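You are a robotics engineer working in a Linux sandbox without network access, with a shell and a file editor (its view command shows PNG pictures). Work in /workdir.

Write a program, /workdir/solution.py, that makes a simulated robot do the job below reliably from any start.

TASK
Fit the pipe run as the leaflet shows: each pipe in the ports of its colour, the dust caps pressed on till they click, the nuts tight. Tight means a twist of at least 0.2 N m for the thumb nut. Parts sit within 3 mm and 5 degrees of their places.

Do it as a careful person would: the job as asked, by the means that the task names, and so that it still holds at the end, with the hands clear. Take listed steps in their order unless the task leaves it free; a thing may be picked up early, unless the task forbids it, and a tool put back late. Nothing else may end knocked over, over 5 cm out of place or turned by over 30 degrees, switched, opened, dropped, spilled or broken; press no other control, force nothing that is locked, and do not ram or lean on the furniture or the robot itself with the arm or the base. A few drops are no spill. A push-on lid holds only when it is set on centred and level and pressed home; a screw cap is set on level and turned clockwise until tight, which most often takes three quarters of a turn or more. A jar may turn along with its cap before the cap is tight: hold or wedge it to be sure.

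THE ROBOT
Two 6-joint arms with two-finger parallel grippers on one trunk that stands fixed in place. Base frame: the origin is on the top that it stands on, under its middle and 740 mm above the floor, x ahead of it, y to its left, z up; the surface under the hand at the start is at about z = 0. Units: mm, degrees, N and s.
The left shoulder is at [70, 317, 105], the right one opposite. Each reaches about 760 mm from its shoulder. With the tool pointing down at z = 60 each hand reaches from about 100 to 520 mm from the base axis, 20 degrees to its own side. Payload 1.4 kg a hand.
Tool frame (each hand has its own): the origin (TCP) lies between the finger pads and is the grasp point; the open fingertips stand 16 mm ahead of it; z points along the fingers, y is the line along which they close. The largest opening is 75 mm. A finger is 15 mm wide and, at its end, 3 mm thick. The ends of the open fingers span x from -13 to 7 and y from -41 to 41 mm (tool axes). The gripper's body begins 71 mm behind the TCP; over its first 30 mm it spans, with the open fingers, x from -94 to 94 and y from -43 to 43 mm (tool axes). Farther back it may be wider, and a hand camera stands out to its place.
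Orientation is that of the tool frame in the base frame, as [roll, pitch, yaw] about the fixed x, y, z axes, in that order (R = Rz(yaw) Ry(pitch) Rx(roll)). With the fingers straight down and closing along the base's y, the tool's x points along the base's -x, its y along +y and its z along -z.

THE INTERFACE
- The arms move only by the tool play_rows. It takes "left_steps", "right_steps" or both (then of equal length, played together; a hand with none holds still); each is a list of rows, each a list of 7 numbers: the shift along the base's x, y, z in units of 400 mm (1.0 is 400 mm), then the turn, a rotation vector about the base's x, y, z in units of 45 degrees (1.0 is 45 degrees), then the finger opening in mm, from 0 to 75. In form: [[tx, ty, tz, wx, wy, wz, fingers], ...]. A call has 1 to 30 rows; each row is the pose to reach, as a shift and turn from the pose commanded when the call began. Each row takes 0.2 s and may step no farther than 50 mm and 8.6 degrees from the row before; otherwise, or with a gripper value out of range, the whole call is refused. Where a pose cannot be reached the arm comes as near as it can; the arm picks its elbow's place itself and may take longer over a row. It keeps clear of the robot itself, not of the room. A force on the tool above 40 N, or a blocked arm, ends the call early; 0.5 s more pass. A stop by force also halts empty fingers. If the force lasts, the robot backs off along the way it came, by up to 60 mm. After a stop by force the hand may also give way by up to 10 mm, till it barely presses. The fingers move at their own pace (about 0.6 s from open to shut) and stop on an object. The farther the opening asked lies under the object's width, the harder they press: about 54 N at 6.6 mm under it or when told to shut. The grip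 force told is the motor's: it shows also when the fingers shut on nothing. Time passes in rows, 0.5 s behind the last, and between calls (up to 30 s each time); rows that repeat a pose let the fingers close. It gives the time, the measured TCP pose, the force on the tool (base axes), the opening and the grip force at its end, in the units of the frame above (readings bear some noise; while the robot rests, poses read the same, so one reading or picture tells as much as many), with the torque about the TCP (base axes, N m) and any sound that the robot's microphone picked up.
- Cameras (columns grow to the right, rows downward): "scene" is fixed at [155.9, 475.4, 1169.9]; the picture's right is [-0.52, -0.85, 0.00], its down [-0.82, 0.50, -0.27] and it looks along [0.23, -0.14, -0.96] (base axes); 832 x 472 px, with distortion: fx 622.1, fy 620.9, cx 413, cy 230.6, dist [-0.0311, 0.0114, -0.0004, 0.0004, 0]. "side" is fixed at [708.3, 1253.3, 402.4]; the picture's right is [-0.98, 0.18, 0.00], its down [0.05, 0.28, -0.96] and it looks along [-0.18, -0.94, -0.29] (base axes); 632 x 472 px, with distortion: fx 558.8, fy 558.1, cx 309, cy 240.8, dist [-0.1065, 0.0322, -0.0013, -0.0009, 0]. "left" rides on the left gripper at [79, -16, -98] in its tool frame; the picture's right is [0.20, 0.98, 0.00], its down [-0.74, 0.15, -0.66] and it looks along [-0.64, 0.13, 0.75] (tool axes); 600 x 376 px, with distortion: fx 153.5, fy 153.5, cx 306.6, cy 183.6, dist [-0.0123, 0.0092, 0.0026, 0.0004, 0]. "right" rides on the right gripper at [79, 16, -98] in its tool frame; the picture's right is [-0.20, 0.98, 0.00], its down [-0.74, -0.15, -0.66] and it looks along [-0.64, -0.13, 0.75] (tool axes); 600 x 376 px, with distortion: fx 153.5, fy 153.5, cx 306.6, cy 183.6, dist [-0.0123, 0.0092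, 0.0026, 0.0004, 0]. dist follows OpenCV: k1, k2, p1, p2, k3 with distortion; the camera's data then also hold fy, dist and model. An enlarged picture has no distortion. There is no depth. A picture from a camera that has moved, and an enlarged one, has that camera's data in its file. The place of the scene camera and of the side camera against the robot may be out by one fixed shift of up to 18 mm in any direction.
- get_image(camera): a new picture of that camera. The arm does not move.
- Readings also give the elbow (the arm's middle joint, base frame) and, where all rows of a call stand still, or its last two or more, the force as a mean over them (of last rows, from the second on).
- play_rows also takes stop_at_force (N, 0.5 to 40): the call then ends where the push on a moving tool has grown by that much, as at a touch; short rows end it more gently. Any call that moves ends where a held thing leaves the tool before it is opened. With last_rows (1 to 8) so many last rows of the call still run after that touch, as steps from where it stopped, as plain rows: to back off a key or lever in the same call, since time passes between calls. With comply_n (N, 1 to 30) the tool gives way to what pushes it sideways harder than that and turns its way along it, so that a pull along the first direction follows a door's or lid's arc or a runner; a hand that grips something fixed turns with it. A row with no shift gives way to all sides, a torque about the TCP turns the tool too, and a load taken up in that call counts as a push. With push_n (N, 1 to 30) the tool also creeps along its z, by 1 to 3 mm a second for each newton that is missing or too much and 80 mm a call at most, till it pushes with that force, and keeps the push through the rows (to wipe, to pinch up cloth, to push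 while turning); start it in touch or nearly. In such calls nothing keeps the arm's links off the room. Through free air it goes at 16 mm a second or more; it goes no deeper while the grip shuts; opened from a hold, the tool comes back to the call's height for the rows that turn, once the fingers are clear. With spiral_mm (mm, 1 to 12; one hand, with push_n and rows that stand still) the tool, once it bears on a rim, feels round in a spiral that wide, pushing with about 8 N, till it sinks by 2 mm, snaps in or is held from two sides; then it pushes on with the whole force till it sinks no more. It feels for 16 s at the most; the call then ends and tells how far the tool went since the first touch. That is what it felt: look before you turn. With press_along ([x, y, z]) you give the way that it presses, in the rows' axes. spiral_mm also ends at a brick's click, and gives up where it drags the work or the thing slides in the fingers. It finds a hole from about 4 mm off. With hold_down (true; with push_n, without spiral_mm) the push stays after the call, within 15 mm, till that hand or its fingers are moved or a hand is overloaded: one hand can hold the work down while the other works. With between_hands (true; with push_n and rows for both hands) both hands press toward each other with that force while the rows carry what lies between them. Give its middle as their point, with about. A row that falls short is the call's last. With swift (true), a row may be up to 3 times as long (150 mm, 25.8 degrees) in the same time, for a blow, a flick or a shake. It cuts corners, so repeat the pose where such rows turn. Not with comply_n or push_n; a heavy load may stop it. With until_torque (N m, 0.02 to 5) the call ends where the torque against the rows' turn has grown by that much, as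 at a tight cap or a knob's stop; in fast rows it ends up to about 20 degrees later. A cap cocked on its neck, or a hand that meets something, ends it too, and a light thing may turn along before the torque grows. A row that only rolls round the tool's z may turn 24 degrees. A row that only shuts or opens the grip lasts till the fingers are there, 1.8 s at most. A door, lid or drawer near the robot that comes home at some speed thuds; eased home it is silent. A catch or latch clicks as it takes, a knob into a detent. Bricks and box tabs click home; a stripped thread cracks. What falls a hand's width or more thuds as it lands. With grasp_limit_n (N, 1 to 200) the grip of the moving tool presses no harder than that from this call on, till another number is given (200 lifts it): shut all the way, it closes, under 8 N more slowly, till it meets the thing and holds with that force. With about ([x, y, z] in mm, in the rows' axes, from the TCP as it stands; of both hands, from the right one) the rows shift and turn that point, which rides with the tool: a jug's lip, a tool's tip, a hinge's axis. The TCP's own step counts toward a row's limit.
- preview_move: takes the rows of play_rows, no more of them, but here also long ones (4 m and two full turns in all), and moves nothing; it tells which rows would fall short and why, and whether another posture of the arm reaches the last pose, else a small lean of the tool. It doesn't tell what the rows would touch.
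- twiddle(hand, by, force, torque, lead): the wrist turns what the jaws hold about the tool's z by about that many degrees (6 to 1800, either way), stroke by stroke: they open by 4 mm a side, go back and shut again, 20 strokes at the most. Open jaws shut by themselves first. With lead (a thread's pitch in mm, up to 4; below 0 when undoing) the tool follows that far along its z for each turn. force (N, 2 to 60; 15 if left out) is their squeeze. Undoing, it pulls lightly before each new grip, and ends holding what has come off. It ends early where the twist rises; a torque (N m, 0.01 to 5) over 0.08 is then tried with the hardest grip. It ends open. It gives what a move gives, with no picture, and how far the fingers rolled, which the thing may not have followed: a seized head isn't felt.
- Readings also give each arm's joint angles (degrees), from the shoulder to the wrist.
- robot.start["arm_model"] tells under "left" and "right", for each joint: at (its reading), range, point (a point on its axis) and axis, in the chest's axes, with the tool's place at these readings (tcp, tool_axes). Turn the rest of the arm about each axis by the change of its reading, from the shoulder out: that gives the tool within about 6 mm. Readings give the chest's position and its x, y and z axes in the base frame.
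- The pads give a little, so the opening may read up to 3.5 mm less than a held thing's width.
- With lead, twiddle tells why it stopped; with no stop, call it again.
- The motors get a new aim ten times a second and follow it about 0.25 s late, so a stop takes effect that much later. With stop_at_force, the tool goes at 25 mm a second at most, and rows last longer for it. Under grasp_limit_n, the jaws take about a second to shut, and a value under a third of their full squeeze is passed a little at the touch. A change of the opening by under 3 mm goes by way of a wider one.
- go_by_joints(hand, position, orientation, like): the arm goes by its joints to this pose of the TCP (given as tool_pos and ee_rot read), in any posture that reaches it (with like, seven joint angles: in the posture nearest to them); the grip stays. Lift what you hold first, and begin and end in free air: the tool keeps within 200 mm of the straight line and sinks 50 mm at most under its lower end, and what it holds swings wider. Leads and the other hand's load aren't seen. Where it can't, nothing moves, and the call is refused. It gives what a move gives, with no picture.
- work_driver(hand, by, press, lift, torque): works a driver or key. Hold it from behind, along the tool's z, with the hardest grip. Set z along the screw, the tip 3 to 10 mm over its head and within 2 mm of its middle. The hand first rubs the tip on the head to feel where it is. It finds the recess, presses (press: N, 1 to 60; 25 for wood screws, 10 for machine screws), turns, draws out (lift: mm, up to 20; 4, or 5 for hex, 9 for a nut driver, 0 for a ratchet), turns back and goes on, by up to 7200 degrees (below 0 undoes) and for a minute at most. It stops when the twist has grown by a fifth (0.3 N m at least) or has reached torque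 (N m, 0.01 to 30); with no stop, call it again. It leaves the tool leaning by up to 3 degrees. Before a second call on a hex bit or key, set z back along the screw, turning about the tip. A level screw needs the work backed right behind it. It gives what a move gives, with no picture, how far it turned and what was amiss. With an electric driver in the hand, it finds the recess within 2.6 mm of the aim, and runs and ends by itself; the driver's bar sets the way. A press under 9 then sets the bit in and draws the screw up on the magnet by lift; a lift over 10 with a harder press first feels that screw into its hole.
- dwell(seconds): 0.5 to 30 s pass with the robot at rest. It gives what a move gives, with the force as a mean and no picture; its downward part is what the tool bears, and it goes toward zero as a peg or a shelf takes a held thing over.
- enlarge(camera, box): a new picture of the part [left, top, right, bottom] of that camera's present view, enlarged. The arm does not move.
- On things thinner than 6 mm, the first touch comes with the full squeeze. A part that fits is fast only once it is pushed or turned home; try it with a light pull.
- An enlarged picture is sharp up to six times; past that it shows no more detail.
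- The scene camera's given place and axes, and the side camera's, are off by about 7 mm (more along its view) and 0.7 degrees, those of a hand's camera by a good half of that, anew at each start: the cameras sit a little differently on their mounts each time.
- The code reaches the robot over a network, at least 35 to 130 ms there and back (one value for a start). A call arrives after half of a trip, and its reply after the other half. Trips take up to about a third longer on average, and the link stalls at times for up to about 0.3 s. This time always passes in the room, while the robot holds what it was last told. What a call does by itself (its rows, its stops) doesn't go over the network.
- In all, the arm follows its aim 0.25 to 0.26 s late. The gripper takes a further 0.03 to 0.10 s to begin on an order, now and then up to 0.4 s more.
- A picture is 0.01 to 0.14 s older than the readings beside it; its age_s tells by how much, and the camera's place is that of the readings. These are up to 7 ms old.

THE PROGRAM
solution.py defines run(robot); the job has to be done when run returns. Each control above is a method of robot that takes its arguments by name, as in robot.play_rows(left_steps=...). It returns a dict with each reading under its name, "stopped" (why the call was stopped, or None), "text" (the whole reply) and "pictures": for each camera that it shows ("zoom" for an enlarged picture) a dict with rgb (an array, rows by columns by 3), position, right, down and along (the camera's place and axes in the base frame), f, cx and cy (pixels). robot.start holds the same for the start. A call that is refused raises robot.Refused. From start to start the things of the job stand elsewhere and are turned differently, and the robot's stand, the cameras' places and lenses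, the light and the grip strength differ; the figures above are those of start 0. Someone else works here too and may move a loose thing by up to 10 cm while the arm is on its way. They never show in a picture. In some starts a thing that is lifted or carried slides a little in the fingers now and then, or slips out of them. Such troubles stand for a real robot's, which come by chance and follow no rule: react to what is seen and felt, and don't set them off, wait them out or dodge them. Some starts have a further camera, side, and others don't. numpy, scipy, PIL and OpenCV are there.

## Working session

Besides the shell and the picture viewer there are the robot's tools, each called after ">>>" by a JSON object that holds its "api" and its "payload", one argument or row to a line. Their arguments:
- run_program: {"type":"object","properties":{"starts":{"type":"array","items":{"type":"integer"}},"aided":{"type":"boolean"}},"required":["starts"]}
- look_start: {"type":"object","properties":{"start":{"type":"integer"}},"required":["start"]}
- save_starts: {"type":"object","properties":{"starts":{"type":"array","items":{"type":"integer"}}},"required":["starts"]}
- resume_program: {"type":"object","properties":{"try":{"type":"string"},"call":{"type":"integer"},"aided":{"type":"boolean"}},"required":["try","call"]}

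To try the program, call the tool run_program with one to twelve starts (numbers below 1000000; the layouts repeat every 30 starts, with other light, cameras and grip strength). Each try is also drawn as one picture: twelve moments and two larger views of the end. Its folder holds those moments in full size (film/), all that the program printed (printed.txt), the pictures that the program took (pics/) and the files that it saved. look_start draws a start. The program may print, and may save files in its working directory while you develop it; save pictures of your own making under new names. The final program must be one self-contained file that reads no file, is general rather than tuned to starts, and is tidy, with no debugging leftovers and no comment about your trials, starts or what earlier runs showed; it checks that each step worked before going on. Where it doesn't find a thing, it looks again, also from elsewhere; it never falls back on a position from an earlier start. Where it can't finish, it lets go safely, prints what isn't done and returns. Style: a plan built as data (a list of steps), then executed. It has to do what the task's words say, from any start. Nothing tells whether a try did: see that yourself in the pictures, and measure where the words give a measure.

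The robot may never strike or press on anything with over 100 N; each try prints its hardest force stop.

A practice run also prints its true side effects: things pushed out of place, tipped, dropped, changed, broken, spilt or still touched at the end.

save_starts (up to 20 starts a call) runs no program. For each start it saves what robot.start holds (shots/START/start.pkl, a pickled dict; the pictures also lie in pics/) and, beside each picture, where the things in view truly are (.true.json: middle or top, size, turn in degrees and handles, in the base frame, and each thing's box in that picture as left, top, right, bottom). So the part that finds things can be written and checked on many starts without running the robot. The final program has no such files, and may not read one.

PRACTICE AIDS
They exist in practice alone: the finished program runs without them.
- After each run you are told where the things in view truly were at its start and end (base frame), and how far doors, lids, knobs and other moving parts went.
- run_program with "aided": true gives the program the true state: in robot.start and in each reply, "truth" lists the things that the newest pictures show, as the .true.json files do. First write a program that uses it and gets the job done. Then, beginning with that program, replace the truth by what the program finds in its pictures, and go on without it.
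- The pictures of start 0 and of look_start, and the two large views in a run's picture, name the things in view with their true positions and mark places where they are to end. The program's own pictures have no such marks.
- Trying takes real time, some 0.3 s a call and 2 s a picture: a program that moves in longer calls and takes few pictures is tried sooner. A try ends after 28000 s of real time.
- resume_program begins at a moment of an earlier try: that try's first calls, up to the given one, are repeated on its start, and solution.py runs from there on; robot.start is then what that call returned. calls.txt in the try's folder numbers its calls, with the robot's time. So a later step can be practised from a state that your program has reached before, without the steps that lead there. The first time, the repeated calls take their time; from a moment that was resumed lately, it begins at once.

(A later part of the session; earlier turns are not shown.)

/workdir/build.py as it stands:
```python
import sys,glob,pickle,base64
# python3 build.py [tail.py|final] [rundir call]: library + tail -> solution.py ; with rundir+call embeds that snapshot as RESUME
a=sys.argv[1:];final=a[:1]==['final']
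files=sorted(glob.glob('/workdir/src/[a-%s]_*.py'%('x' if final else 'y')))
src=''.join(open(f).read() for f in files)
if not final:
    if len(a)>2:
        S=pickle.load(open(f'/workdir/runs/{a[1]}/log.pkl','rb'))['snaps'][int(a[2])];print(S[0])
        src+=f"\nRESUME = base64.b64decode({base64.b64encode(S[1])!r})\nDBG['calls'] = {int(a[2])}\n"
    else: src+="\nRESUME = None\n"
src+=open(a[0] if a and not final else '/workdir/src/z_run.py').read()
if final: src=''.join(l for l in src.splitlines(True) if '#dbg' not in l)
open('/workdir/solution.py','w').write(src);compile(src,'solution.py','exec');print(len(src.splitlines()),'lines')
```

```bash
cd /workdir && cat src/g_see.py
```

```text
# ---------------------------------------------------------------- looking

SCAN_POSTURES = np.array([(-25, 85, 85, 45, -100), (-25, 85, 85, -45, 100)], float)
QUARTERS = [(0, 0, 300, 188), (300, 0, 600, 188), (0, 188, 300, 376), (300, 188, 600, 376)]
FINGER_WINDOW = (210, 120, 410, 246)


def resting_spread(kind, T, shift, yaw, scale=1.0):
    """How a thing that rests at about this pose may lie, with its terms scaled. A pipe may stand in the tray or astride the plate."""
    standing = kind.stand and tilt_of(T) < 30
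    return kind.lying(T, spread_of(shift, shift, *((8, 2.5, 4) if standing else (0.3, 0.1, 0.1)), yaw) * scale)


class Lookout:
    """Moves the arms about and looks at things with the hand cameras."""

    def __init__(self, robot, kinds):
        self.arms = [Arm(robot, hand) for hand in SIDE]
        self.scene = Scene(self.arms)
        self.fixture, self.tray, self.leaflet = (Thing(kind, np.eye(4)) for kind in (FIXTURE, TRAY, LEAFLET))
        self.parts = [Thing(kind, np.eye(4)) for kind in kinds]
        self.chance = np.random.default_rng(0)

    def held_by(self, arm):
        return next((thing for thing in self.scene.things if thing.parent is arm), None)

    def travel(self, arm, q):
        """Takes the arm to these readings by a free way, once the other arm is at rest."""
        for other in self.arms:
            if other is not arm and np.abs(other.q - other.rest).max() > 3:
                self.go_round(other, other.rest)
        self.go_round(arm, q)

    def reaches(self, arm, q):
        """Takes the arm to a viewpoint that it can do without, and tells whether it got there."""
        try:
            self.travel(arm, q)
        except Trouble:
            dbg("TROUBLE viewpoint", traceback.format_exc()[-90:])  #dbg
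            return False
        return True

    def go_round(self, arm, q):
        held = self.held_by(arm)
        load = None if held is None else place_balls(held.pose, held.kind.balls)
        space = Space(self.scene, arm, arm.width, load=load)
        out, into = space.gate(arm.q), space.gate(q)
        way = space.route(out, into)
        if out is not arm.q:
            arm.follow([out], SLOW)
        arm.follow(way)
        if into is not q:
            arm.follow([q], SLOW)

    def share_of(self, arm, picture, points, colour, but=None):
        """How far the picture shows this colour at those of the points that nothing hides, and how many of them these are."""
        camera = arm.camera()
        uv, rays = picture.pixels(place(inv(camera), points)), points - camera[:3, 3]
        depth = cast(self.scene.in_view(arm, but), camera[:3, 3], unit(rays))[0]
        seen = picture.inside(uv) & (depth > np.linalg.norm(rays, axis=1) - 3)
        like = likeness(sample(picture.rgb, uv[None])[0] * arm.gain, colour)
        return (like * seen).sum() / max(1, seen.sum()), seen.mean()

    def shows(self, arm, picture, thing, T):
        """Whether the thing's colour fills its outline at this pose, and ends there."""
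        kind = thing.kind
        if kind.colour is None:
            return True
        for colour in np.outer(kind.shades, kind.colour):
            within, around = (self.share_of(arm, picture, kind.lifted(T, p), colour, thing) for p in (kind.inner, kind.outer))
            dbg("shows", kind.name, within, around)  #dbg
            if within[1] > 0.3 and within[0] - around[0] > 0.3:
                return True
        return False

    def snap(self, arm, thing, points=None):
        """A close picture of the thing, or of these points, wide enough for what is uncertain."""
        self.scene.drift(arm)
        H = self.scene.sensitivity(arm, thing)
        slack = 2 + 2 * np.sqrt(np.trace((H @ self.scene.cover @ H.T)[:3, :3]) / 3)
        return arm.picture(arm.window(thing.kind.around(thing.where(), slack) if points is None else points))

    def correct(self, arm, thing, picture, least=0.4, sure=0.0):
        """Corrects what is known by how the picture shows the thing, and tells whether it does.

        The edges' support must reach least. Where it is less than sure, the colour must be right too."""
        fit = self.scene.measure(arm, thing, picture)
        seen = fit.support >= least and fit.count >= 8 and (fit.support >= sure or self.shows(arm, picture, thing, fit.pose))
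        dbg_fit("correct", self, arm, thing, [picture], fit, seen)  #dbg
        if seen:
            self.scene.accept(arm, thing, fit)
        return seen

    def check_camera(self, arm):
        """Finds how the camera sits on its mount, from the fingers' outline."""
        for opening in (OPEN, 20.0):
            arm.set_grip(opening)
            fingers = Thing(Kind("fingers", gripper_solids(arm.width)), np.eye(4), arm)
            if not self.correct(arm, fingers, arm.picture(FINGER_WINDOW), 0.3):
                raise Trouble(f"the {arm.hand} camera does not show the fingers")

    def wide_view(self, arm, windows):
        self.scene.drift(arm)
        pictures = [arm.picture(window) for window in windows]
        gains = [gain for gain in (picture.white_gain() for picture in pictures) if gain is not None]
        if gains:
            arm.gain = np.median(gains, 0)
        return pictures

    def sightings(self, arm, pictures, kind, count):
        """Poses at which a thing of this kind seems to stand, leaving out what is known to be something else."""
        beneath = (FIXTURE, TRAY, ROOM) if kind.stand else (ROOM,)
        known = [(t.kind.solids, t.where()) for t in self.scene.things if t.kind not in beneath and (t.kind is not kind or t.parent)]
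        masks = [p.uncovered(arm.camera(), known + self.scene.robot_solids(arm)) for p in pictures]
        return match_pattern(pictures, masks, arm.camera(), arm.gain, kind, count)

    def identify(self, arm, thing, T):
        """Looks closely at a pose where the thing seems to stand, and notes it there if it does."""
        kind = thing.kind
        picture = arm.picture(arm.window(kind.around(T, 14)))
        views = [self.scene.view(arm, picture)]
        spread = resting_spread(kind, T, 4, 2.5) + spread_of(0, 0, 1, 0.3, 0.3, 0) * (60 if kind is FIXTURE else 6)
        if kind is FIXTURE:
            fits = [fit_body(views, kind.solids, T @ half, spread) for half in kind.turns]
            colours = [self.port_colours(arm, picture, fit.pose) for fit in fits]
            fit, seen = fits[np.argmax(colours)], max(colours) > 0.1 + 2 * min(colours)
        else:
            fit = fit_body(views, kind.solids, T, spread)
            seen = self.shows(arm, picture, thing, fit.pose)
            if seen and kind.stand:
                legs = fit_details(views, kind.solids[LEGS], kind.solids, fit.pose)
                dbg("legs", legs.support, legs.count)  #dbg
                seen = legs.support > 0.3 and (legs.count > 13 or fit.support > 0.7) and place(fit.pose, kind.tips)[:, 2].min() > -12
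        seen = seen and fit.support > (0.52 if "block" in kind.name else 0.4) and fit.count > 10
        dbg_fit("identify", self, arm, thing, [picture], fit, seen, T)  #dbg
        if seen:
            upright = flat_pose(*fit.pose[:2, 3], kind.stand, yaw_of(fit.pose))
            self.scene.put(thing, upright, None, resting_spread(kind, upright, 40, 10))
            self.scene.accept(arm, thing, self.scene.measure(arm, thing, picture, start=fit.pose))
        return seen

    def port_colours(self, arm, picture, T):
        """How well the rings around the ports have their colours with the plate at this pose."""
        shares = []
        for colour, (x, y) in PORTS.items():
            points = np.vstack([np.c_[ring(9.4) + (end * x, y), np.full(12, PORT_TOP + 0.3)] for end in (-1, 1)])
            shares.append(self.share_of(arm, picture, place(T, points), RGB[colour])[0])
        dbg("ports", np.array(shares))  #dbg
        return np.mean(shares)

    def find_fixture(self):
        """Looks all round with the arms drawn in, since the walls are not known until the base plate is."""
        starts = [arm.q[0] for arm in self.arms]
        for swing in (0, -45, 45, -90, 90):
            for arm, start in zip(self.arms, starts):
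                for posture in SCAN_POSTURES:
                    arm.follow([np.r_[np.clip(start + swing * SIDE[arm.hand], -120, 120), posture]])
                    arm.rest = arm.q
                    pictures = self.wide_view(arm, [(0, 0, 600, 376)])
                    if any(self.identify(arm, self.fixture, T) for T in self.sightings(arm, pictures, FIXTURE, 2)):
                        return
        raise Trouble("the base plate was not found")

    def get_bearings(self):
        for arm in self.arms:
            arm.anchor()
            arm.follow([np.r_[arm.q[0], HOME[1:]]])
            arm.rest = arm.q
            self.check_camera(arm)
        self.find_fixture()
        leaning = carry_over(inv(pose(R=LEAFLET_PLACE[:3, :3])))
        self.scene.put(Thing(ROOM, np.eye(4)), np.eye(4), self.fixture, np.zeros((6, 6)))
        self.scene.put(self.tray, TRAY_PLACE, self.fixture, spread_of(5, 5, 0.3, 0.1, 0.1, 1))
        self.scene.put(self.leaflet, LEAFLET_PLACE, self.fixture, leaning @ spread_of(28, 16, 1, 0.7, 0.1, 4) @ leaning.T)
        for arm in self.arms:
            space = Space(self.scene, arm, OPEN)
            rest = max((np.r_[outward * SIDE[arm.hand], posture] for posture in REST_POSTURES for outward in (90, 60, 120)), key=space.gap)
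            arm.follow(space.route(arm.q, rest))
            arm.rest = rest

    def viewpoints(self, points):
        """Free scanning postures of both arms, each with how well it shows each of the points and in which quarter."""
        tall = [(t.kind.solids, t.where()) for t in (self.leaflet,)]
        found = []
        for arm in self.arms:
            space = Space(self.scene, arm, arm.width)
            for q in (np.r_[base, posture] for base in range(-100, 101, 25) for posture in SCAN_POSTURES):
                if space.gap(q) > 20:
                    camera = arm.camera(q)
                    uv, rays = arm.lens.pixels(place(inv(camera), points)), points - camera[:3, 3]
                    free = arm.lens.uncovered(camera, tall + self.scene.robot_solids(arm, q))
                    free = sample(cv2.erode(free, np.ones((13, 13)), borderValue=0), uv[None])[0]
                    quality = free * np.clip((-unit(rays)[:, 2] - 0.55) / 0.3, 0, 1)
                    found.append((arm, q, quality, (uv[:, 0] > 300) + 2 * (uv[:, 1] > 188)))
        return found

    def on_bench(self, point):
        x, y, _ = place(inv(self.fixture.where()), point)
        return np.abs(BENCH_AREA - (x, y)).sum(1).min() < 30

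    def spot(self, arm, pictures):
        """Finds those of the missing parts that these pictures show."""
        for kind in dict.fromkeys(part.kind for part in sorted(self.missing(), key=lambda part: -part.kind.high[0])):
            alike = [part for part in self.parts if part.kind is kind]
            poses = [T for T in self.sightings(arm, pictures, kind, len(alike) + 2) if self.on_bench(T[:3, 3])]
            known = [part.where()[:2, 3] for part in alike if part in self.scene.things]
            pairs = sorted((np.linalg.norm(T[:2, 3] - at), i, j) for i, T in enumerate(poses) for j, at in enumerate(known))
            matched = {}
            for distance, i, j in pairs:
                if distance < 40 and i not in matched and j not in matched.values():
                    matched[i] = j
            for i, T in enumerate(poses):
                wanted = [part for part in alike if part not in self.scene.things]
                if wanted and i not in matched:
                    self.identify(arm, wanted[0], T)

    def missing(self):
        return [part for part in self.parts if part not in self.scene.things]

    def forget(self, part):
        part.pose, part.parent = part.where(), None
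        if part in self.scene.things:
            self.scene.drop(part)

    def scan(self, centre, reach):
        """Looks over the bench from one viewpoint after another, first within reach of centre. Gives the arm and its pictures."""
        points = place(self.fixture.where(), np.c_[BENCH_AREA, np.full(len(BENCH_AREA), 10.0)])
        need = 0.01 + np.exp(-0.5 * (np.linalg.norm(points[:, :2] - centre[:2], axis=1) / reach) ** 2)
        options = self.viewpoints(points)
        for _ in range(min(14, len(options))):
            gains = [need @ quality / (250 + np.abs(q - arm.q).max()) for arm, q, quality, _ in options]
            arm, q, quality, quarter = options.pop(int(np.argmax(gains)))
            if self.reaches(arm, q):
                self.check_furniture(arm)
                worth = np.bincount(quarter, need * quality, 4)
                yield arm, self.wide_view(arm, [window for window, w in zip(QUARTERS, worth) if w >= 0.06 * worth.max()])
                need *= 1 - 0.85 * quality

    def survey(self):
        """Finds the parts that stand upright. The others are thought to be at the base plate, for want of a better guess."""
        for arm, pictures in self.scan(self.fixture.where()[:3, 3], 500.0):
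            self.spot(arm, pictures)
            if not self.missing():
                break
        for part in self.missing():
            part.pose = self.fixture.where()

    def check_furniture(self, arm):
        """Takes a bearing on the base plate, and on the tray and the leaflet the first time that they show well."""
        free = arm.lens.uncovered(arm.camera(), self.scene.robot_solids(arm))
        for thing in (self.fixture, self.tray, self.leaflet):
            uv = arm.lens.pixels(place(inv(arm.camera()), thing.kind.around(thing.where(), 0)))
            if not thing.fitted and sample(free, uv[None]).mean() > 0.6:
                thing.fitted = self.correct(arm, thing, self.snap(arm, thing)) and thing is not self.fixture
```

```bash
cd /workdir && python3 build.py && cp -r src src_024
```

```text
2788 lines
```

>>> {"api": "run_program", "payload": {
  "starts": [120,91,92,97,101,102,106,108,153,160,159,150]
}}

```text
start 120: the program ran to its end; ended at 3304 s after 1869 calls; force stops 0; side effects: none; picture: runs/024_start120/film.png
truly, at the start (base frame, mm): red banded pipe middle [626.0, 333.0, 23.0], turned -127.0 degrees; yellow banded pipe middle [681.0, 480.0, 27.0], turned -45.0 degrees; blue banded pipe middle [707.0, 506.0, 27.0], turned -45.0 degrees; green banded pipe middle [786.0, 585.0, 39.0], turned -45.0 degrees; purple banded pipe middle [759.0, 559.0, 39.0], turned -45.0 degrees; black clamp block middle [348.0, 188.0, 9.0], turned -140.0 degrees; black clamp block middle [371.0, -112.0, 9.0], turned -158.0 degrees; brown clamp block middle [196.0, 65.0, 12.0], turned 42.0 degrees; brown clamp block middle [371.0, 70.0, 12.0], turned -133.0 degrees; cream clamp block middle [190.0, 269.0, 8.0],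 turned 30.0 degrees; cream clamp block middle [443.0, 135.0, 8.0], turned 135.0 degrees; thumb nut middle [260.0, 416.0, 10.0], turned -60.0 degrees; thumb nut middle [307.0, -171.0, 10.0], turned -145.0 degrees; thumb nut middle [135.0, -69.0, 10.0], turned 145.0 degrees; thumb nut middle [252.0, 134.0, 10.0], turned -100.0 degrees; dust cap middle [122.0, 374.0, 9.0], turned -9.0 degrees
truly, at the end (base frame, mm): red banded pipe middle [464.0, 355.0, 43.0], turned -135.0 degrees; yellow banded pipe middle [485.0, 334.0, 43.0], turned -135.0 degrees; blue banded pipe middle [506.0, 313.0, 43.0], turned 45.0 degrees; green banded pipe middle [476.0, 345.0, 55.0], turned 45.0 degrees; purple banded pipe middle [497.0, 324.0, 55.0], turned 45.0 degrees; black clamp block middle [453.0, 303.0, 49.0], turned -135.0 degrees; black clamp block middle [517.0, 366.0, 49.0], turned -135.0 degrees; brown clamp block middle [517.0, 366.0, 70.0], turned 45.0 degrees; brown clamp block middle [454.0, 302.0, 70.0], turned -135.0 degrees; cream clamp block middle [455.0, 302.0, 90.0], turned 45.0 degrees; cream clamp block middle [517.0, 366.0, 90.0], turned 45.0 degrees; thumb nut middle [494.0, 263.0, 108.0], turned -98.0 degrees; thumb nut middle [414.0, 342.0, 108.0], turned -96.0 degrees; thumb nut middle [478.0, 406.0, 108.0], turned -134.0 degrees; thumb nut middle [557.0, 327.0, 108.0], turned -59.0 degrees; dust cap middle [338.0, 273.0, 43.0], turned -113.0 degrees
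The pipe run is fitted.
19 3304.3 443 4552 5

start 91: the program ran to its end; ended at 3168 s after 1666 calls; force stops 0; side effects: none; picture: runs/024_start91/film.png
truly, at the start (base frame, mm): red banded pipe middle [342.0, 595.0, 27.0], turned 0.0 degrees; yellow banded pipe middle [226.0, 455.0, 23.0], turned 6.0 degrees; blue banded pipe middle [342.0, 558.0, 27.0], turned 0.0 degrees; green banded pipe middle [342.0, 669.0, 39.0], turned 0.0 degrees; purple banded pipe middle [342.0, 632.0, 39.0], turned 0.0 degrees; black clamp block middle [242.0, 0.0, 9.0], turned 178.0 degrees; black clamp block middle [401.0, 31.0, 9.0], turned -103.0 degrees; brown clamp block middle [135.0, -180.0, 12.0], turned -87.0 degrees; brown clamp block middle [419.0, 230.0, 12.0], turned 179.0 degrees; cream clamp block middle [84.0, 159.0, 8.0], turned -129.0 degrees; cream clamp block middle [358.0, -29.0, 8.0], turned -92.0 degrees; thumb nut middle [65.0, -57.0, 10.0], turned 111.0 degrees; thumb nut middle [391.0, -223.0, 10.0], turned -130.0 degrees; thumb nut middle [395.0, -96.0, 10.0], turned 103.0 degrees; thumb nut middle [569.0, -7.0, 10.0], turned 68.0 degrees; dust cap middle [514.0, -92.0, 9.0], turned 143.0 degrees
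truly, at the end (base frame, mm): red banded pipe middle [277.0, 281.0, 43.0], turned 90.0 degrees; yellow banded pipe middle [307.0, 280.0, 43.0], turned -90.0 degrees; blue banded pipe middle [337.0, 280.0, 43.0], turned -90.0 degrees; green banded pipe middle [292.0, 281.0, 55.0], turned -90.0 degrees; purple banded pipe middle [322.0, 280.0, 55.0], turned -90.0 degrees; black clamp block middle [307.0, 324.0, 49.0], turned -90.0 degrees; black clamp block middle [307.0, 235.0, 49.0], turned -90.0 degrees; brown clamp block middle [307.0, 235.0, 70.0], turned 90.0 degrees; brown clamp block middle [308.0, 325.0, 70.0], turned -91.0 degrees; cream clamp block middle [306.0, 236.0, 90.0], turned 90.0 degrees; cream clamp block middle [307.0, 325.0, 90.0], turned -90.0 degrees; thumb nut middle [363.0, 235.0, 108.0], turned -162.0 degrees; thumb nut middle [251.0, 325.0, 108.0], turned -3.0 degrees; thumb nut middle [363.0, 325.0, 108.0], turned 129.0 degrees; thumb nut middle [569.0, -7.0, 10.0], turned 68.0 degrees; dust cap middle [246.0, 132.0, 43.0], turned -177.0 degrees
Stopped, since no way found to bring the thumb nut to its place.
Not done: tighten the thumb nuts.
18 3167.6 423 4175 6

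start 92: the program ran to its end; ended at 2039 s after 1140 calls; force stops 0; side effects: none; picture: runs/024_start92/film.png
truly, at the start (base frame, mm): red banded pipe middle [342.0, 95.0, 27.0], turned 0.0 degrees; yellow banded pipe middle [343.0, -41.0, 23.0], turned 174.0 degrees; blue banded pipe middle [342.0, 58.0, 27.0], turned 0.0 degrees; green banded pipe middle [342.0, 169.0, 39.0], turned 0.0 degrees; purple banded pipe middle [342.0, 132.0, 39.0], turned 0.0 degrees; black clamp block middle [204.0, -662.0, 9.0], turned -88.0 degrees; black clamp block middle [416.0, -499.0, 9.0], turned -28.0 degrees; brown clamp block middle [218.0, -466.0, 12.0], turned 45.0 degrees; brown clamp block middle [544.0, -615.0, 12.0], turned -39.0 degrees; cream clamp block middle [140.0, -561.0, 8.0], turned -99.0 degrees; cream clamp block middle [312.0, -510.0, 8.0], turned -8.0 degrees; thumb nut middle [454.0, -640.0, 10.0], turned 44.0 degrees; thumb nut middle [416.0, -760.0, 10.0], turned 134.0 degrees; thumb nut middle [322.0, -639.0, 10.0], turned -77.0 degrees; thumb nut middle [432.0, -325.0, 10.0], turned 32.0 degrees; dust cap middle [384.0, -704.0, 9.0], turned 5.0 degrees
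truly, at the end (base frame, mm): red banded pipe middle [277.0, -220.0, 43.0], turned 90.0 degrees; yellow banded pipe middle [307.0, -220.0, 43.0], turned -90.0 degrees; blue banded pipe middle [337.0, -220.0, 43.0], turned -90.0 degrees; green banded pipe middle [293.0, -220.0, 55.0], turned -90.0 degrees; purple banded pipe middle [322.0, -219.0, 55.0], turned -90.0 degrees; black clamp block middle [307.0, -175.0, 49.0], turned -90.0 degrees; black clamp block middle [306.0, -265.0, 49.0], turned 90.0 degrees; brown clamp block middle [307.0, -176.0, 70.0], turned 90.0 degrees; brown clamp block middle [307.0, -265.0, 70.0], turned -90.0 degrees; cream clamp block middle [307.0, -175.0, 90.0], turned -90.0 degrees; cream clamp block middle [307.0, -265.0, 90.0], turned 90.0 degrees; thumb nut middle [251.0, -175.0, 108.0], turned 106.0 degrees; thumb nut middle [251.0, -265.0, 108.0], turned 133.0 degrees; thumb nut middle [363.0, -265.0, 108.0], turned -40.0 degrees; thumb nut middle [363.0, -175.0, 108.0], turned -11.0 degrees; dust cap middle [246.0, -72.0, 43.0], turned 104.0 degrees
The pipe run is fitted.
19 2038.6 242 2798 0

start 97: the program ran to its end; ended at 2216 s after 1265 calls; force stops 0; side effects: none; picture: runs/024_start97/film.png
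truly, at the start (base frame, mm): red banded pipe middle [238.0, 790.0, 23.0], turned -170.0 degrees; yellow banded pipe middle [342.0, 521.0, 27.0], turned 0.0 degrees; blue banded pipe middle [439.0, 374.0, 23.0], turned 75.0 degrees; green banded pipe middle [342.0, 669.0, 39.0], turned 0.0 degrees; purple banded pipe middle [342.0, 632.0, 39.0], turned 0.0 degrees; black clamp block middle [147.0, -12.0, 9.0], turned -110.0 degrees; black clamp block middle [419.0, 110.0, 9.0], turned -175.0 degrees; brown clamp block middle [356.0, -249.0, 12.0], turned -173.0 degrees; brown clamp block middle [459.0, -6.0, 12.0], turned -94.0 degrees; cream clamp block middle [278.0, -64.0, 8.0], turned 2.0 degrees; cream clamp block middle [410.0, -65.0, 8.0], turned -80.0 degrees; thumb nut middle [155.0, 277.0, 10.0], turned -94.0 degrees; thumb nut middle [173.0, 95.0, 10.0], turned -52.0 degrees; thumb nut middle [125.0, -186.0, 10.0], turned -87.0 degrees; thumb nut middle [265.0, -175.0, 10.0], turned -170.0 degrees; dust cap middle [404.0, -121.0, 9.0], turned 128.0 degrees
truly, at the end (base frame, mm): red banded pipe middle [277.0, 280.0, 43.0], turned 90.0 degrees; yellow banded pipe middle [307.0, 280.0, 43.0], turned -90.0 degrees; blue banded pipe middle [337.0, 280.0, 43.0], turned -90.0 degrees; green banded pipe middle [292.0, 281.0, 55.0], turned -90.0 degrees; purple banded pipe middle [322.0, 280.0, 55.0], turned -90.0 degrees; black clamp block middle [307.0, 326.0, 49.0], turned -90.0 degrees; black clamp block middle [307.0, 235.0, 49.0], turned -90.0 degrees; brown clamp block middle [308.0, 236.0, 70.0], turned -90.0 degrees; brown clamp block middle [308.0, 325.0, 70.0], turned -90.0 degrees; cream clamp block middle [307.0, 325.0, 90.0], turned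 90.0 degrees; cream clamp block middle [307.0, 235.0, 90.0], turned -90.0 degrees; thumb nut middle [251.0, 235.0, 108.0], turned -126.0 degrees; thumb nut middle [363.0, 325.0, 108.0], turned -6.0 degrees; thumb nut middle [251.0, 325.0, 108.0], turned 8.0 degrees; thumb nut middle [363.0, 235.0, 108.0], turned -96.0 degrees; dust cap middle [368.0, 428.0, 43.0], turned -162.0 degrees
The pipe run is fitted.
19 2215.8 271 3056 1

start 101: the program ran to its end; ended at 2180 s after 1266 calls; force stops 0; side effects: none; picture: runs/024_start101/film.png
truly, at the start (base frame, mm): red banded pipe middle [331.0, 858.0, 23.0], turned 22.0 degrees; yellow banded pipe middle [241.0, 496.0, 25.0], turned 53.0 degrees; blue banded pipe middle [342.0, 658.0, 27.0], turned 0.0 degrees; green banded pipe middle [342.0, 769.0, 39.0], turned 0.0 degrees; purple banded pipe middle [342.0, 732.0, 39.0], turned 0.0 degrees; black clamp block middle [261.0, 143.0, 9.0], turned -89.0 degrees; black clamp block middle [446.0, 139.0, 9.0], turned -89.0 degrees; brown clamp block middle [36.0, 136.0, 12.0], turned -131.0 degrees; brown clamp block middle [447.0, 97.0, 12.0], turned -91.0 degrees; cream clamp block middle [214.0, 13.0, 8.0], turned -14.0 degrees; cream clamp block middle [409.0, -45.0, 8.0], turned 95.0 degrees; thumb nut middle [321.0, -117.0, 10.0], turned -31.0 degrees; thumb nut middle [176.0, -101.0, 10.0], turned 115.0 degrees; thumb nut middle [585.0, 14.0, 10.0], turned 141.0 degrees; thumb nut middle [185.0, 283.0, 10.0], turned -3.0 degrees; dust cap middle [180.0, 237.0, 9.0], turned 118.0 degrees
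truly, at the end (base frame, mm): red banded pipe middle [277.0, 380.0, 43.0], turned 90.0 degrees; yellow banded pipe middle [307.0, 380.0, 43.0], turned 90.0 degrees; blue banded pipe middle [337.0, 380.0, 43.0], turned -90.0 degrees; green banded pipe middle [292.0, 381.0, 55.0], turned -90.0 degrees; purple banded pipe middle [322.0, 381.0, 55.0], turned 90.0 degrees; black clamp block middle [307.0, 424.0, 49.0], turned -90.0 degrees; black clamp block middle [307.0, 335.0, 49.0], turned -90.0 degrees; brown clamp block middle [307.0, 425.0, 70.0], turned -90.0 degrees; brown clamp block middle [308.0, 335.0, 70.0], turned -90.0 degrees; cream clamp block middle [307.0, 424.0, 90.0], turned 90.0 degrees; cream clamp block middle [307.0, 334.0, 90.0], turned 90.0 degrees; thumb nut middle [363.0, 335.0, 108.0], turned 34.0 degrees; thumb nut middle [363.0, 425.0, 108.0], turned -159.0 degrees; thumb nut middle [251.0, 425.0, 108.0], turned 161.0 degrees; thumb nut middle [251.0, 335.0, 108.0], turned 71.0 degrees; dust cap middle [246.0, 528.0, 43.0], turned 156.0 degrees
The pipe run is fitted.
19 2179.6 269 3110 1

start 102: the program ran to its end; ended at 1592 s after 1044 calls; force stops 0; side effects: none; picture: runs/024_start102/film.png
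truly, at the start (base frame, mm): red banded pipe middle [333.0, 681.0, 23.0], turned 5.0 degrees; yellow banded pipe middle [442.0, 178.0, 23.0], turned -99.0 degrees; blue banded pipe middle [342.0, 458.0, 27.0], turned 0.0 degrees; green banded pipe middle [342.0, 569.0, 39.0], turned 0.0 degrees; purple banded pipe middle [342.0, 532.0, 39.0], turned 0.0 degrees; black clamp block middle [159.0, -359.0, 9.0], turned -11.0 degrees; black clamp block middle [393.0, -17.0, 9.0], turned -90.0 degrees; brown clamp block middle [274.0, -349.0, 12.0], turned 57.0 degrees; brown clamp block middle [403.0, -91.0, 12.0], turned 93.0 degrees; cream clamp block middle [132.0, 15.0, 8.0], turned -57.0 degrees; cream clamp block middle [396.0, -176.0, 8.0], turned -58.0 degrees; thumb nut middle [280.0, -265.0, 10.0], turned 91.0 degrees; thumb nut middle [565.0, -209.0, 10.0], turned 116.0 degrees; thumb nut middle [531.0, -348.0, 10.0], turned 78.0 degrees; thumb nut middle [171.0, -81.0, 10.0], turned 61.0 degrees; dust cap middle [248.0, -116.0, 9.0], turned 63.0 degrees
truly, at the end (base frame, mm): red banded pipe middle [277.0, 179.0, 43.0], turned -90.0 degrees; yellow banded pipe middle [307.0, 180.0, 43.0], turned -90.0 degrees; blue banded pipe middle [337.0, 180.0, 43.0], turned -90.0 degrees; green banded pipe middle [292.0, 180.0, 55.0], turned -90.0 degrees; purple banded pipe middle [322.0, 179.0, 55.0], turned -90.0 degrees; black clamp block middle [307.0, 136.0, 49.0], turned 90.0 degrees; black clamp block middle [307.0, 226.0, 49.0], turned -90.0 degrees; brown clamp block middle [308.0, 134.0, 70.0], turned 90.0 degrees; brown clamp block middle [308.0, 225.0, 70.0], turned 90.0 degrees; cream clamp block middle [307.0, 226.0, 90.0], turned -90.0 degrees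; cream clamp block middle [307.0, 134.0, 90.0], turned -90.0 degrees; thumb nut middle [363.0, 135.0, 115.0], turned 58.0 degrees; thumb nut middle [565.0, -209.0, 10.0], turned 116.0 degrees; thumb nut middle [531.0, -348.0, 10.0], turned 78.0 degrees; thumb nut middle [363.0, 225.0, 108.0], turned 96.0 degrees; dust cap middle [368.0, 32.0, 43.0], turned 173.0 degrees
Stopped, since the thumb nut does not go down tight.
While standing back: no free way for the right arm.
While standing back: no free way for the right arm.
Not done: tighten the thumb nuts.
16 1591.8 270 2234 4

start 106: the program ran to its end; ended at 2136 s after 1240 calls; force stops 0; side effects: none; picture: runs/024_start106/film.png
truly, at the start (base frame, mm): red banded pipe middle [342.0, 395.0, 27.0], turned 0.0 degrees; yellow banded pipe middle [238.0, 249.0, 25.0], turned -169.0 degrees; blue banded pipe middle [342.0, 358.0, 27.0], turned 0.0 degrees; green banded pipe middle [342.0, 469.0, 39.0], turned 0.0 degrees; purple banded pipe middle [342.0, 432.0, 39.0], turned 0.0 degrees; black clamp block middle [150.0, -77.0, 9.0], turned -138.0 degrees; black clamp block middle [423.0, -148.0, 9.0], turned -90.0 degrees; brown clamp block middle [266.0, -239.0, 12.0], turned -87.0 degrees; brown clamp block middle [401.0, -247.0, 12.0], turned -151.0 degrees; cream clamp block middle [378.0, -478.0, 8.0], turned 6.0 degrees; cream clamp block middle [541.0, -347.0, 8.0], turned -161.0 degrees; thumb nut middle [167.0, -294.0, 10.0], turned 122.0 degrees; thumb nut middle [314.0, -429.0, 10.0], turned 103.0 degrees; thumb nut middle [439.0, -18.0, 10.0], turned -161.0 degrees; thumb nut middle [-6.0, -198.0, 10.0], turned -6.0 degrees; dust cap middle [233.0, -318.0, 9.0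], turned 88.0 degrees
truly, at the end (base frame, mm): red banded pipe middle [277.0, 80.0, 43.0], turned -90.0 degrees; yellow banded pipe middle [307.0, 80.0, 43.0], turned 90.0 degrees; blue banded pipe middle [337.0, 80.0, 43.0], turned -90.0 degrees; green banded pipe middle [292.0, 80.0, 55.0], turned -90.0 degrees; purple banded pipe middle [322.0, 80.0, 55.0], turned -90.0 degrees; black clamp block middle [307.0, 125.0, 49.0], turned -90.0 degrees; black clamp block middle [307.0, 34.0, 49.0], turned -90.0 degrees; brown clamp block middle [307.0, 34.0, 70.0], turned -90.0 degrees; brown clamp block middle [307.0, 124.0, 70.0], turned -90.0 degrees; cream clamp block middle [307.0, 125.0, 90.0], turned 90.0 degrees; cream clamp block middle [307.0, 35.0, 90.0], turned -90.0 degrees; thumb nut middle [251.0, 125.0, 108.0], turned -74.0 degrees; thumb nut middle [363.0, 35.0, 108.0], turned 170.0 degrees; thumb nut middle [363.0, 125.0, 108.0], turned -147.0 degrees; thumb nut middle [251.0, 35.0, 108.0], turned -173.0 degrees; dust cap middle [246.0, 228.0, 43.0], turned -174.0 degrees
The pipe run is fitted.
19 2136.2 250 2841 0

start 108: the program ran to its end; ended at 2431 s after 1380 calls; force stops 0; side effects: none; picture: runs/024_start108/film.png
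truly, at the start (base frame, mm): red banded pipe middle [444.0, 288.0, 23.0], turned 0.0 degrees; yellow banded pipe middle [342.0, 21.0, 27.0], turned 0.0 degrees; blue banded pipe middle [311.0, -7.0, 16.0], turned 180.0 degrees; green banded pipe middle [342.0, 169.0, 39.0], turned 0.0 degrees; purple banded pipe middle [342.0, 132.0, 39.0], turned 0.0 degrees; black clamp block middle [181.0, -766.0, 9.0], turned 89.0 degrees; black clamp block middle [376.0, -428.0, 9.0], turned 88.0 degrees; brown clamp block middle [193.0, -529.0, 12.0], turned -75.0 degrees; brown clamp block middle [508.0, -729.0, 12.0], turned 163.0 degrees; cream clamp block middle [156.0, -659.0, 8.0], turned 153.0 degrees; cream clamp block middle [368.0, -518.0, 8.0], turned 72.0 degrees; thumb nut middle [471.0, -569.0, 10.0], turned 146.0 degrees; thumb nut middle [228.0, -640.0, 10.0], turned -104.0 degrees; thumb nut middle [210.0, -446.0, 10.0], turned 118.0 degrees; thumb nut middle [508.0, -493.0, 10.0], turned 0.0 degrees; dust cap middle [168.0, -342.0, 9.0], turned -163.0 degrees
truly, at the end (base frame, mm): red banded pipe middle [277.0, -219.0, 43.0], turned -90.0 degrees; yellow banded pipe middle [307.0, -220.0, 43.0], turned 90.0 degrees; blue banded pipe middle [337.0, -220.0, 43.0], turned -90.0 degrees; green banded pipe middle [292.0, -220.0, 55.0], turned -90.0 degrees; purple banded pipe middle [322.0, -219.0, 55.0], turned 90.0 degrees; black clamp block middle [307.0, -265.0, 49.0], turned -90.0 degrees; black clamp block middle [307.0, -175.0, 49.0], turned 90.0 degrees; brown clamp block middle [307.0, -175.0, 70.0], turned -90.0 degrees; brown clamp block middle [307.0, -265.0, 70.0], turned 90.0 degrees; cream clamp block middle [307.0, -265.0, 90.0],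 turned -90.0 degrees; cream clamp block middle [307.0, -175.0, 90.0], turned 90.0 degrees; thumb nut middle [251.0, -265.0, 108.0], turned 161.0 degrees; thumb nut middle [363.0, -265.0, 108.0], turned -57.0 degrees; thumb nut middle [363.0, -175.0, 108.0], turned 174.0 degrees; thumb nut middle [251.0, -175.0, 108.0], turned 3.0 degrees; dust cap middle [246.0, -368.0, 43.0], turned -63.0 degrees
The pipe run is fitted.
19 2431.2 334 3218 0

start 153: the program ran to its end; ended at 2188 s after 1248 calls; force stops 0; side effects: none; picture: runs/024_start153/film.png
truly, at the start (base frame, mm): red banded pipe middle [429.0, 243.0, 23.0], turned 163.0 degrees; yellow banded pipe middle [257.0, -54.0, 25.0], turned -156.0 degrees; blue banded pipe middle [342.0, 58.0, 27.0], turned 0.0 degrees; green banded pipe middle [342.0, 169.0, 39.0], turned 0.0 degrees; purple banded pipe middle [342.0, 132.0, 39.0], turned 0.0 degrees; black clamp block middle [261.0, -469.0, 9.0], turned -110.0 degrees; black clamp block middle [320.0, -590.0, 9.0], turned 180.0 degrees; brown clamp block middle [101.0, -427.0, 12.0], turned -104.0 degrees; brown clamp block middle [450.0, -532.0, 12.0], turned -94.0 degrees; cream clamp block middle [143.0, -569.0, 8.0], turned 20.0 degrees; cream clamp block middle [507.0, -653.0, 8.0], turned -149.0 degrees; thumb nut middle [414.0, -707.0, 10.0], turned 152.0 degrees; thumb nut middle [342.0, -706.0, 10.0], turned 92.0 degrees; thumb nut middle [182.0, -286.0, 10.0], turned -157.0 degrees; thumb nut middle [422.0, -400.0, 10.0], turned -28.0 degrees; dust cap middle [152.0, -674.0, 9.0], turned 24.0 degrees
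truly, at the end (base frame, mm): red banded pipe middle [277.0, -219.0, 43.0], turned 90.0 degrees; yellow banded pipe middle [307.0, -220.0, 43.0], turned 90.0 degrees; blue banded pipe middle [337.0, -220.0, 43.0], turned -90.0 degrees; green banded pipe middle [292.0, -220.0, 55.0], turned -90.0 degrees; purple banded pipe middle [322.0, -220.0, 55.0], turned -90.0 degrees; black clamp block middle [307.0, -176.0, 49.0], turned -90.0 degrees; black clamp block middle [307.0, -265.0, 49.0], turned -90.0 degrees; brown clamp block middle [307.0, -265.0, 70.0], turned -90.0 degrees; brown clamp block middle [307.0, -175.0, 70.0], turned -90.0 degrees; cream clamp block middle [307.0, -175.0, 90.0], turned 90.0 degrees; cream clamp block middle [307.0, -266.0, 90.0], turned -90.0 degrees; thumb nut middle [251.0, -175.0, 108.0], turned -135.0 degrees; thumb nut middle [363.0, -265.0, 108.0], turned 146.0 degrees; thumb nut middle [251.0, -265.0, 108.0], turned -94.0 degrees; thumb nut middle [363.0, -175.0, 108.0], turned -9.0 degrees; dust cap middle [246.0, -72.0, 43.0], turned 146.0 degrees
The pipe run is fitted.
19 2188.1 270 2919 0

start 160: the program ran to its end; ended at 2305 s after 1331 calls; force stops 0; side effects: none; picture: runs/024_start160/film.png
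truly, at the start (base frame, mm): red banded pipe middle [256.0, -88.0, 25.0], turned -146.0 degrees; yellow banded pipe middle [356.0, 229.0, 23.0], turned -18.0 degrees; blue banded pipe middle [342.0, 58.0, 27.0], turned 0.0 degrees; green banded pipe middle [342.0, 169.0, 39.0], turned 0.0 degrees; purple banded pipe middle [342.0, 132.0, 39.0], turned 0.0 degrees; black clamp block middle [154.0, -432.0, 9.0], turned -100.0 degrees; black clamp block middle [496.0, -735.0, 9.0], turned 61.0 degrees; brown clamp block middle [257.0, -502.0, 12.0], turned -90.0 degrees; brown clamp block middle [432.0, -421.0, 12.0], turned 156.0 degrees; cream clamp block middle [72.0, -584.0, 8.0], turned 180.0 degrees; cream clamp block middle [322.0, -567.0, 8.0], turned -97.0 degrees; thumb nut middle [156.0, -367.0, 10.0], turned -117.0 degrees; thumb nut middle [266.0, -627.0, 10.0], turned -135.0 degrees; thumb nut middle [362.0, -650.0, 10.0], turned 116.0 degrees; thumb nut middle [464.0, -646.0, 10.0], turned 36.0 degrees; dust cap middle [281.0, -681.0, 9.0], turned 141.0 degrees
truly, at the end (base frame, mm): red banded pipe middle [277.0, -219.0, 43.0], turned 90.0 degrees; yellow banded pipe middle [307.0, -221.0, 43.0], turned -90.0 degrees; blue banded pipe middle [337.0, -220.0, 43.0], turned -90.0 degrees; green banded pipe middle [293.0, -219.0, 55.0], turned -90.0 degrees; purple banded pipe middle [322.0, -220.0, 55.0], turned -90.0 degrees; black clamp block middle [308.0, -176.0, 49.0], turned -90.0 degrees; black clamp block middle [308.0, -265.0, 49.0], turned 90.0 degrees; brown clamp block middle [308.0, -265.0, 70.0], turned -90.0 degrees; brown clamp block middle [307.0, -175.0, 70.0], turned 90.0 degrees; cream clamp block middle [307.0, -176.0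, 90.0], turned -90.0 degrees; cream clamp block middle [308.0, -266.0, 90.0], turned -90.0 degrees; thumb nut middle [251.0, -265.0, 108.0], turned 55.0 degrees; thumb nut middle [363.0, -175.0, 108.0], turned -67.0 degrees; thumb nut middle [363.0, -265.0, 108.0], turned 99.0 degrees; thumb nut middle [251.0, -175.0, 108.0], turned 61.0 degrees; dust cap middle [246.0, -72.0, 43.0], turned -54.0 degrees
The pipe run is fitted.
19 2305.2 292 3176 2

start 159: the program ran to its end; ended at 2174 s after 1213 calls; force stops 0; side effects: none; picture: runs/024_start159/film.png
truly, at the start (base frame, mm): red banded pipe middle [248.0, 618.0, 23.0], turned -159.0 degrees; yellow banded pipe middle [342.0, 371.0, 27.0], turned 0.0 degrees; blue banded pipe middle [330.0, 269.0, 25.0], turned 148.0 degrees; green banded pipe middle [342.0, 519.0, 39.0], turned 0.0 degrees; purple banded pipe middle [342.0, 482.0, 39.0], turned 0.0 degrees; black clamp block middle [424.0, -410.0, 9.0], turned 116.0 degrees; black clamp block middle [470.0, -109.0, 9.0], turned 88.0 degrees; brown clamp block middle [249.0, -378.0, 12.0], turned 1.0 degrees; brown clamp block middle [589.0, -217.0, 12.0], turned -90.0 degrees; cream clamp block middle [125.0, 0.0, 8.0], turned -13.0 degrees; cream clamp block middle [310.0, -167.0, 8.0], turned 120.0 degrees; thumb nut middle [451.0, -301.0, 10.0], turned -65.0 degrees; thumb nut middle [195.0, 109.0, 10.0], turned 67.0 degrees; thumb nut middle [444.0, -47.0, 10.0], turned -66.0 degrees; thumb nut middle [346.0, -67.0, 10.0], turned -50.0 degrees; dust cap middle [337.0, -288.0, 9.0], turned -2.0 degrees
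truly, at the end (base frame, mm): red banded pipe middle [277.0, 130.0, 43.0], turned 90.0 degrees; yellow banded pipe middle [307.0, 130.0, 43.0], turned -90.0 degrees; blue banded pipe middle [337.0, 131.0, 43.0], turned 90.0 degrees; green banded pipe middle [292.0, 130.0, 55.0], turned -90.0 degrees; purple banded pipe middle [322.0, 130.0, 55.0], turned -90.0 degrees; black clamp block middle [307.0, 84.0, 49.0], turned 90.0 degrees; black clamp block middle [307.0, 176.0, 49.0], turned 90.0 degrees; brown clamp block middle [307.0, 175.0, 70.0], turned 90.0 degrees; brown clamp block middle [308.0, 85.0, 70.0], turned -90.0 degrees; cream clamp block middle [307.0, 175.0, 90.0], turned 89.0 degrees; cream clamp block middle [307.0, 86.0, 90.0], turned 90.0 degrees; thumb nut middle [251.0, 85.0, 108.0], turned -21.0 degrees; thumb nut middle [363.0, 175.0, 108.0], turned -56.0 degrees; thumb nut middle [363.0, 85.0, 108.0], turned -106.0 degrees; thumb nut middle [251.0, 175.0, 108.0], turned 13.0 degrees; dust cap middle [246.0, -18.0, 43.0], turned 46.0 degrees
The pipe run is fitted.
19 2173.5 262 2952 1

start 150: the program ran to its end; ended at 3475 s after 2064 calls; force stops 0; side effects: none; picture: runs/024_start150/film.png
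truly, at the start (base frame, mm): red banded pipe middle [626.0, 333.0, 23.0], turned -127.0 degrees; yellow banded pipe middle [681.0, 480.0, 27.0], turned -45.0 degrees; blue banded pipe middle [707.0, 506.0, 27.0], turned -45.0 degrees; green banded pipe middle [786.0, 585.0, 39.0], turned -45.0 degrees; purple banded pipe middle [759.0, 559.0, 39.0], turned -45.0 degrees; black clamp block middle [348.0, 188.0, 9.0], turned -140.0 degrees; black clamp block middle [371.0, -112.0, 9.0], turned -158.0 degrees; brown clamp block middle [196.0, 65.0, 12.0], turned 42.0 degrees; brown clamp block middle [371.0, 70.0, 12.0], turned -133.0 degrees; cream clamp block middle [190.0, 269.0, 8.0], turned 30.0 degrees; cream clamp block middle [443.0, 135.0, 8.0], turned 135.0 degrees; thumb nut middle [260.0, 416.0, 10.0], turned -60.0 degrees; thumb nut middle [307.0, -171.0, 10.0], turned -145.0 degrees; thumb nut middle [135.0, -69.0, 10.0], turned 145.0 degrees; thumb nut middle [252.0, 134.0, 10.0], turned -100.0 degrees; dust cap middle [122.0, 374.0, 9.0], turned -9.0 degrees
truly, at the end (base frame, mm): red banded pipe middle [464.0, 355.0, 43.0], turned -135.0 degrees; yellow banded pipe middle [486.0, 334.0, 43.0], turned 45.0 degrees; blue banded pipe middle [508.0, 314.0, 43.0], turned 45.0 degrees; green banded pipe middle [475.0, 345.0, 55.0], turned -135.0 degrees; purple banded pipe middle [496.0, 323.0, 55.0], turned 45.0 degrees; black clamp block middle [454.0, 302.0, 49.0], turned 45.0 degrees; black clamp block middle [518.0, 365.0, 49.0], turned -135.0 degrees; brown clamp block middle [517.0, 366.0, 70.0], turned 45.0 degrees; brown clamp block middle [453.0, 302.0, 70.0], turned -135.0 degrees; cream clamp block middle [454.0, 303.0, 90.0], turned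 45.0 degrees; cream clamp block middle [517.0, 366.0, 90.0], turned 45.0 degrees; thumb nut middle [494.0, 263.0, 108.0], turned -99.0 degrees; thumb nut middle [414.0, 342.0, 108.0], turned -94.0 degrees; thumb nut middle [478.0, 406.0, 108.0], turned -136.0 degrees; thumb nut middle [557.0, 327.0, 108.0], turned -57.0 degrees; dust cap middle [338.0, 273.0, 43.0], turned -130.0 degrees
The pipe run is fitted.
19 3474.6 490 4734 6
```

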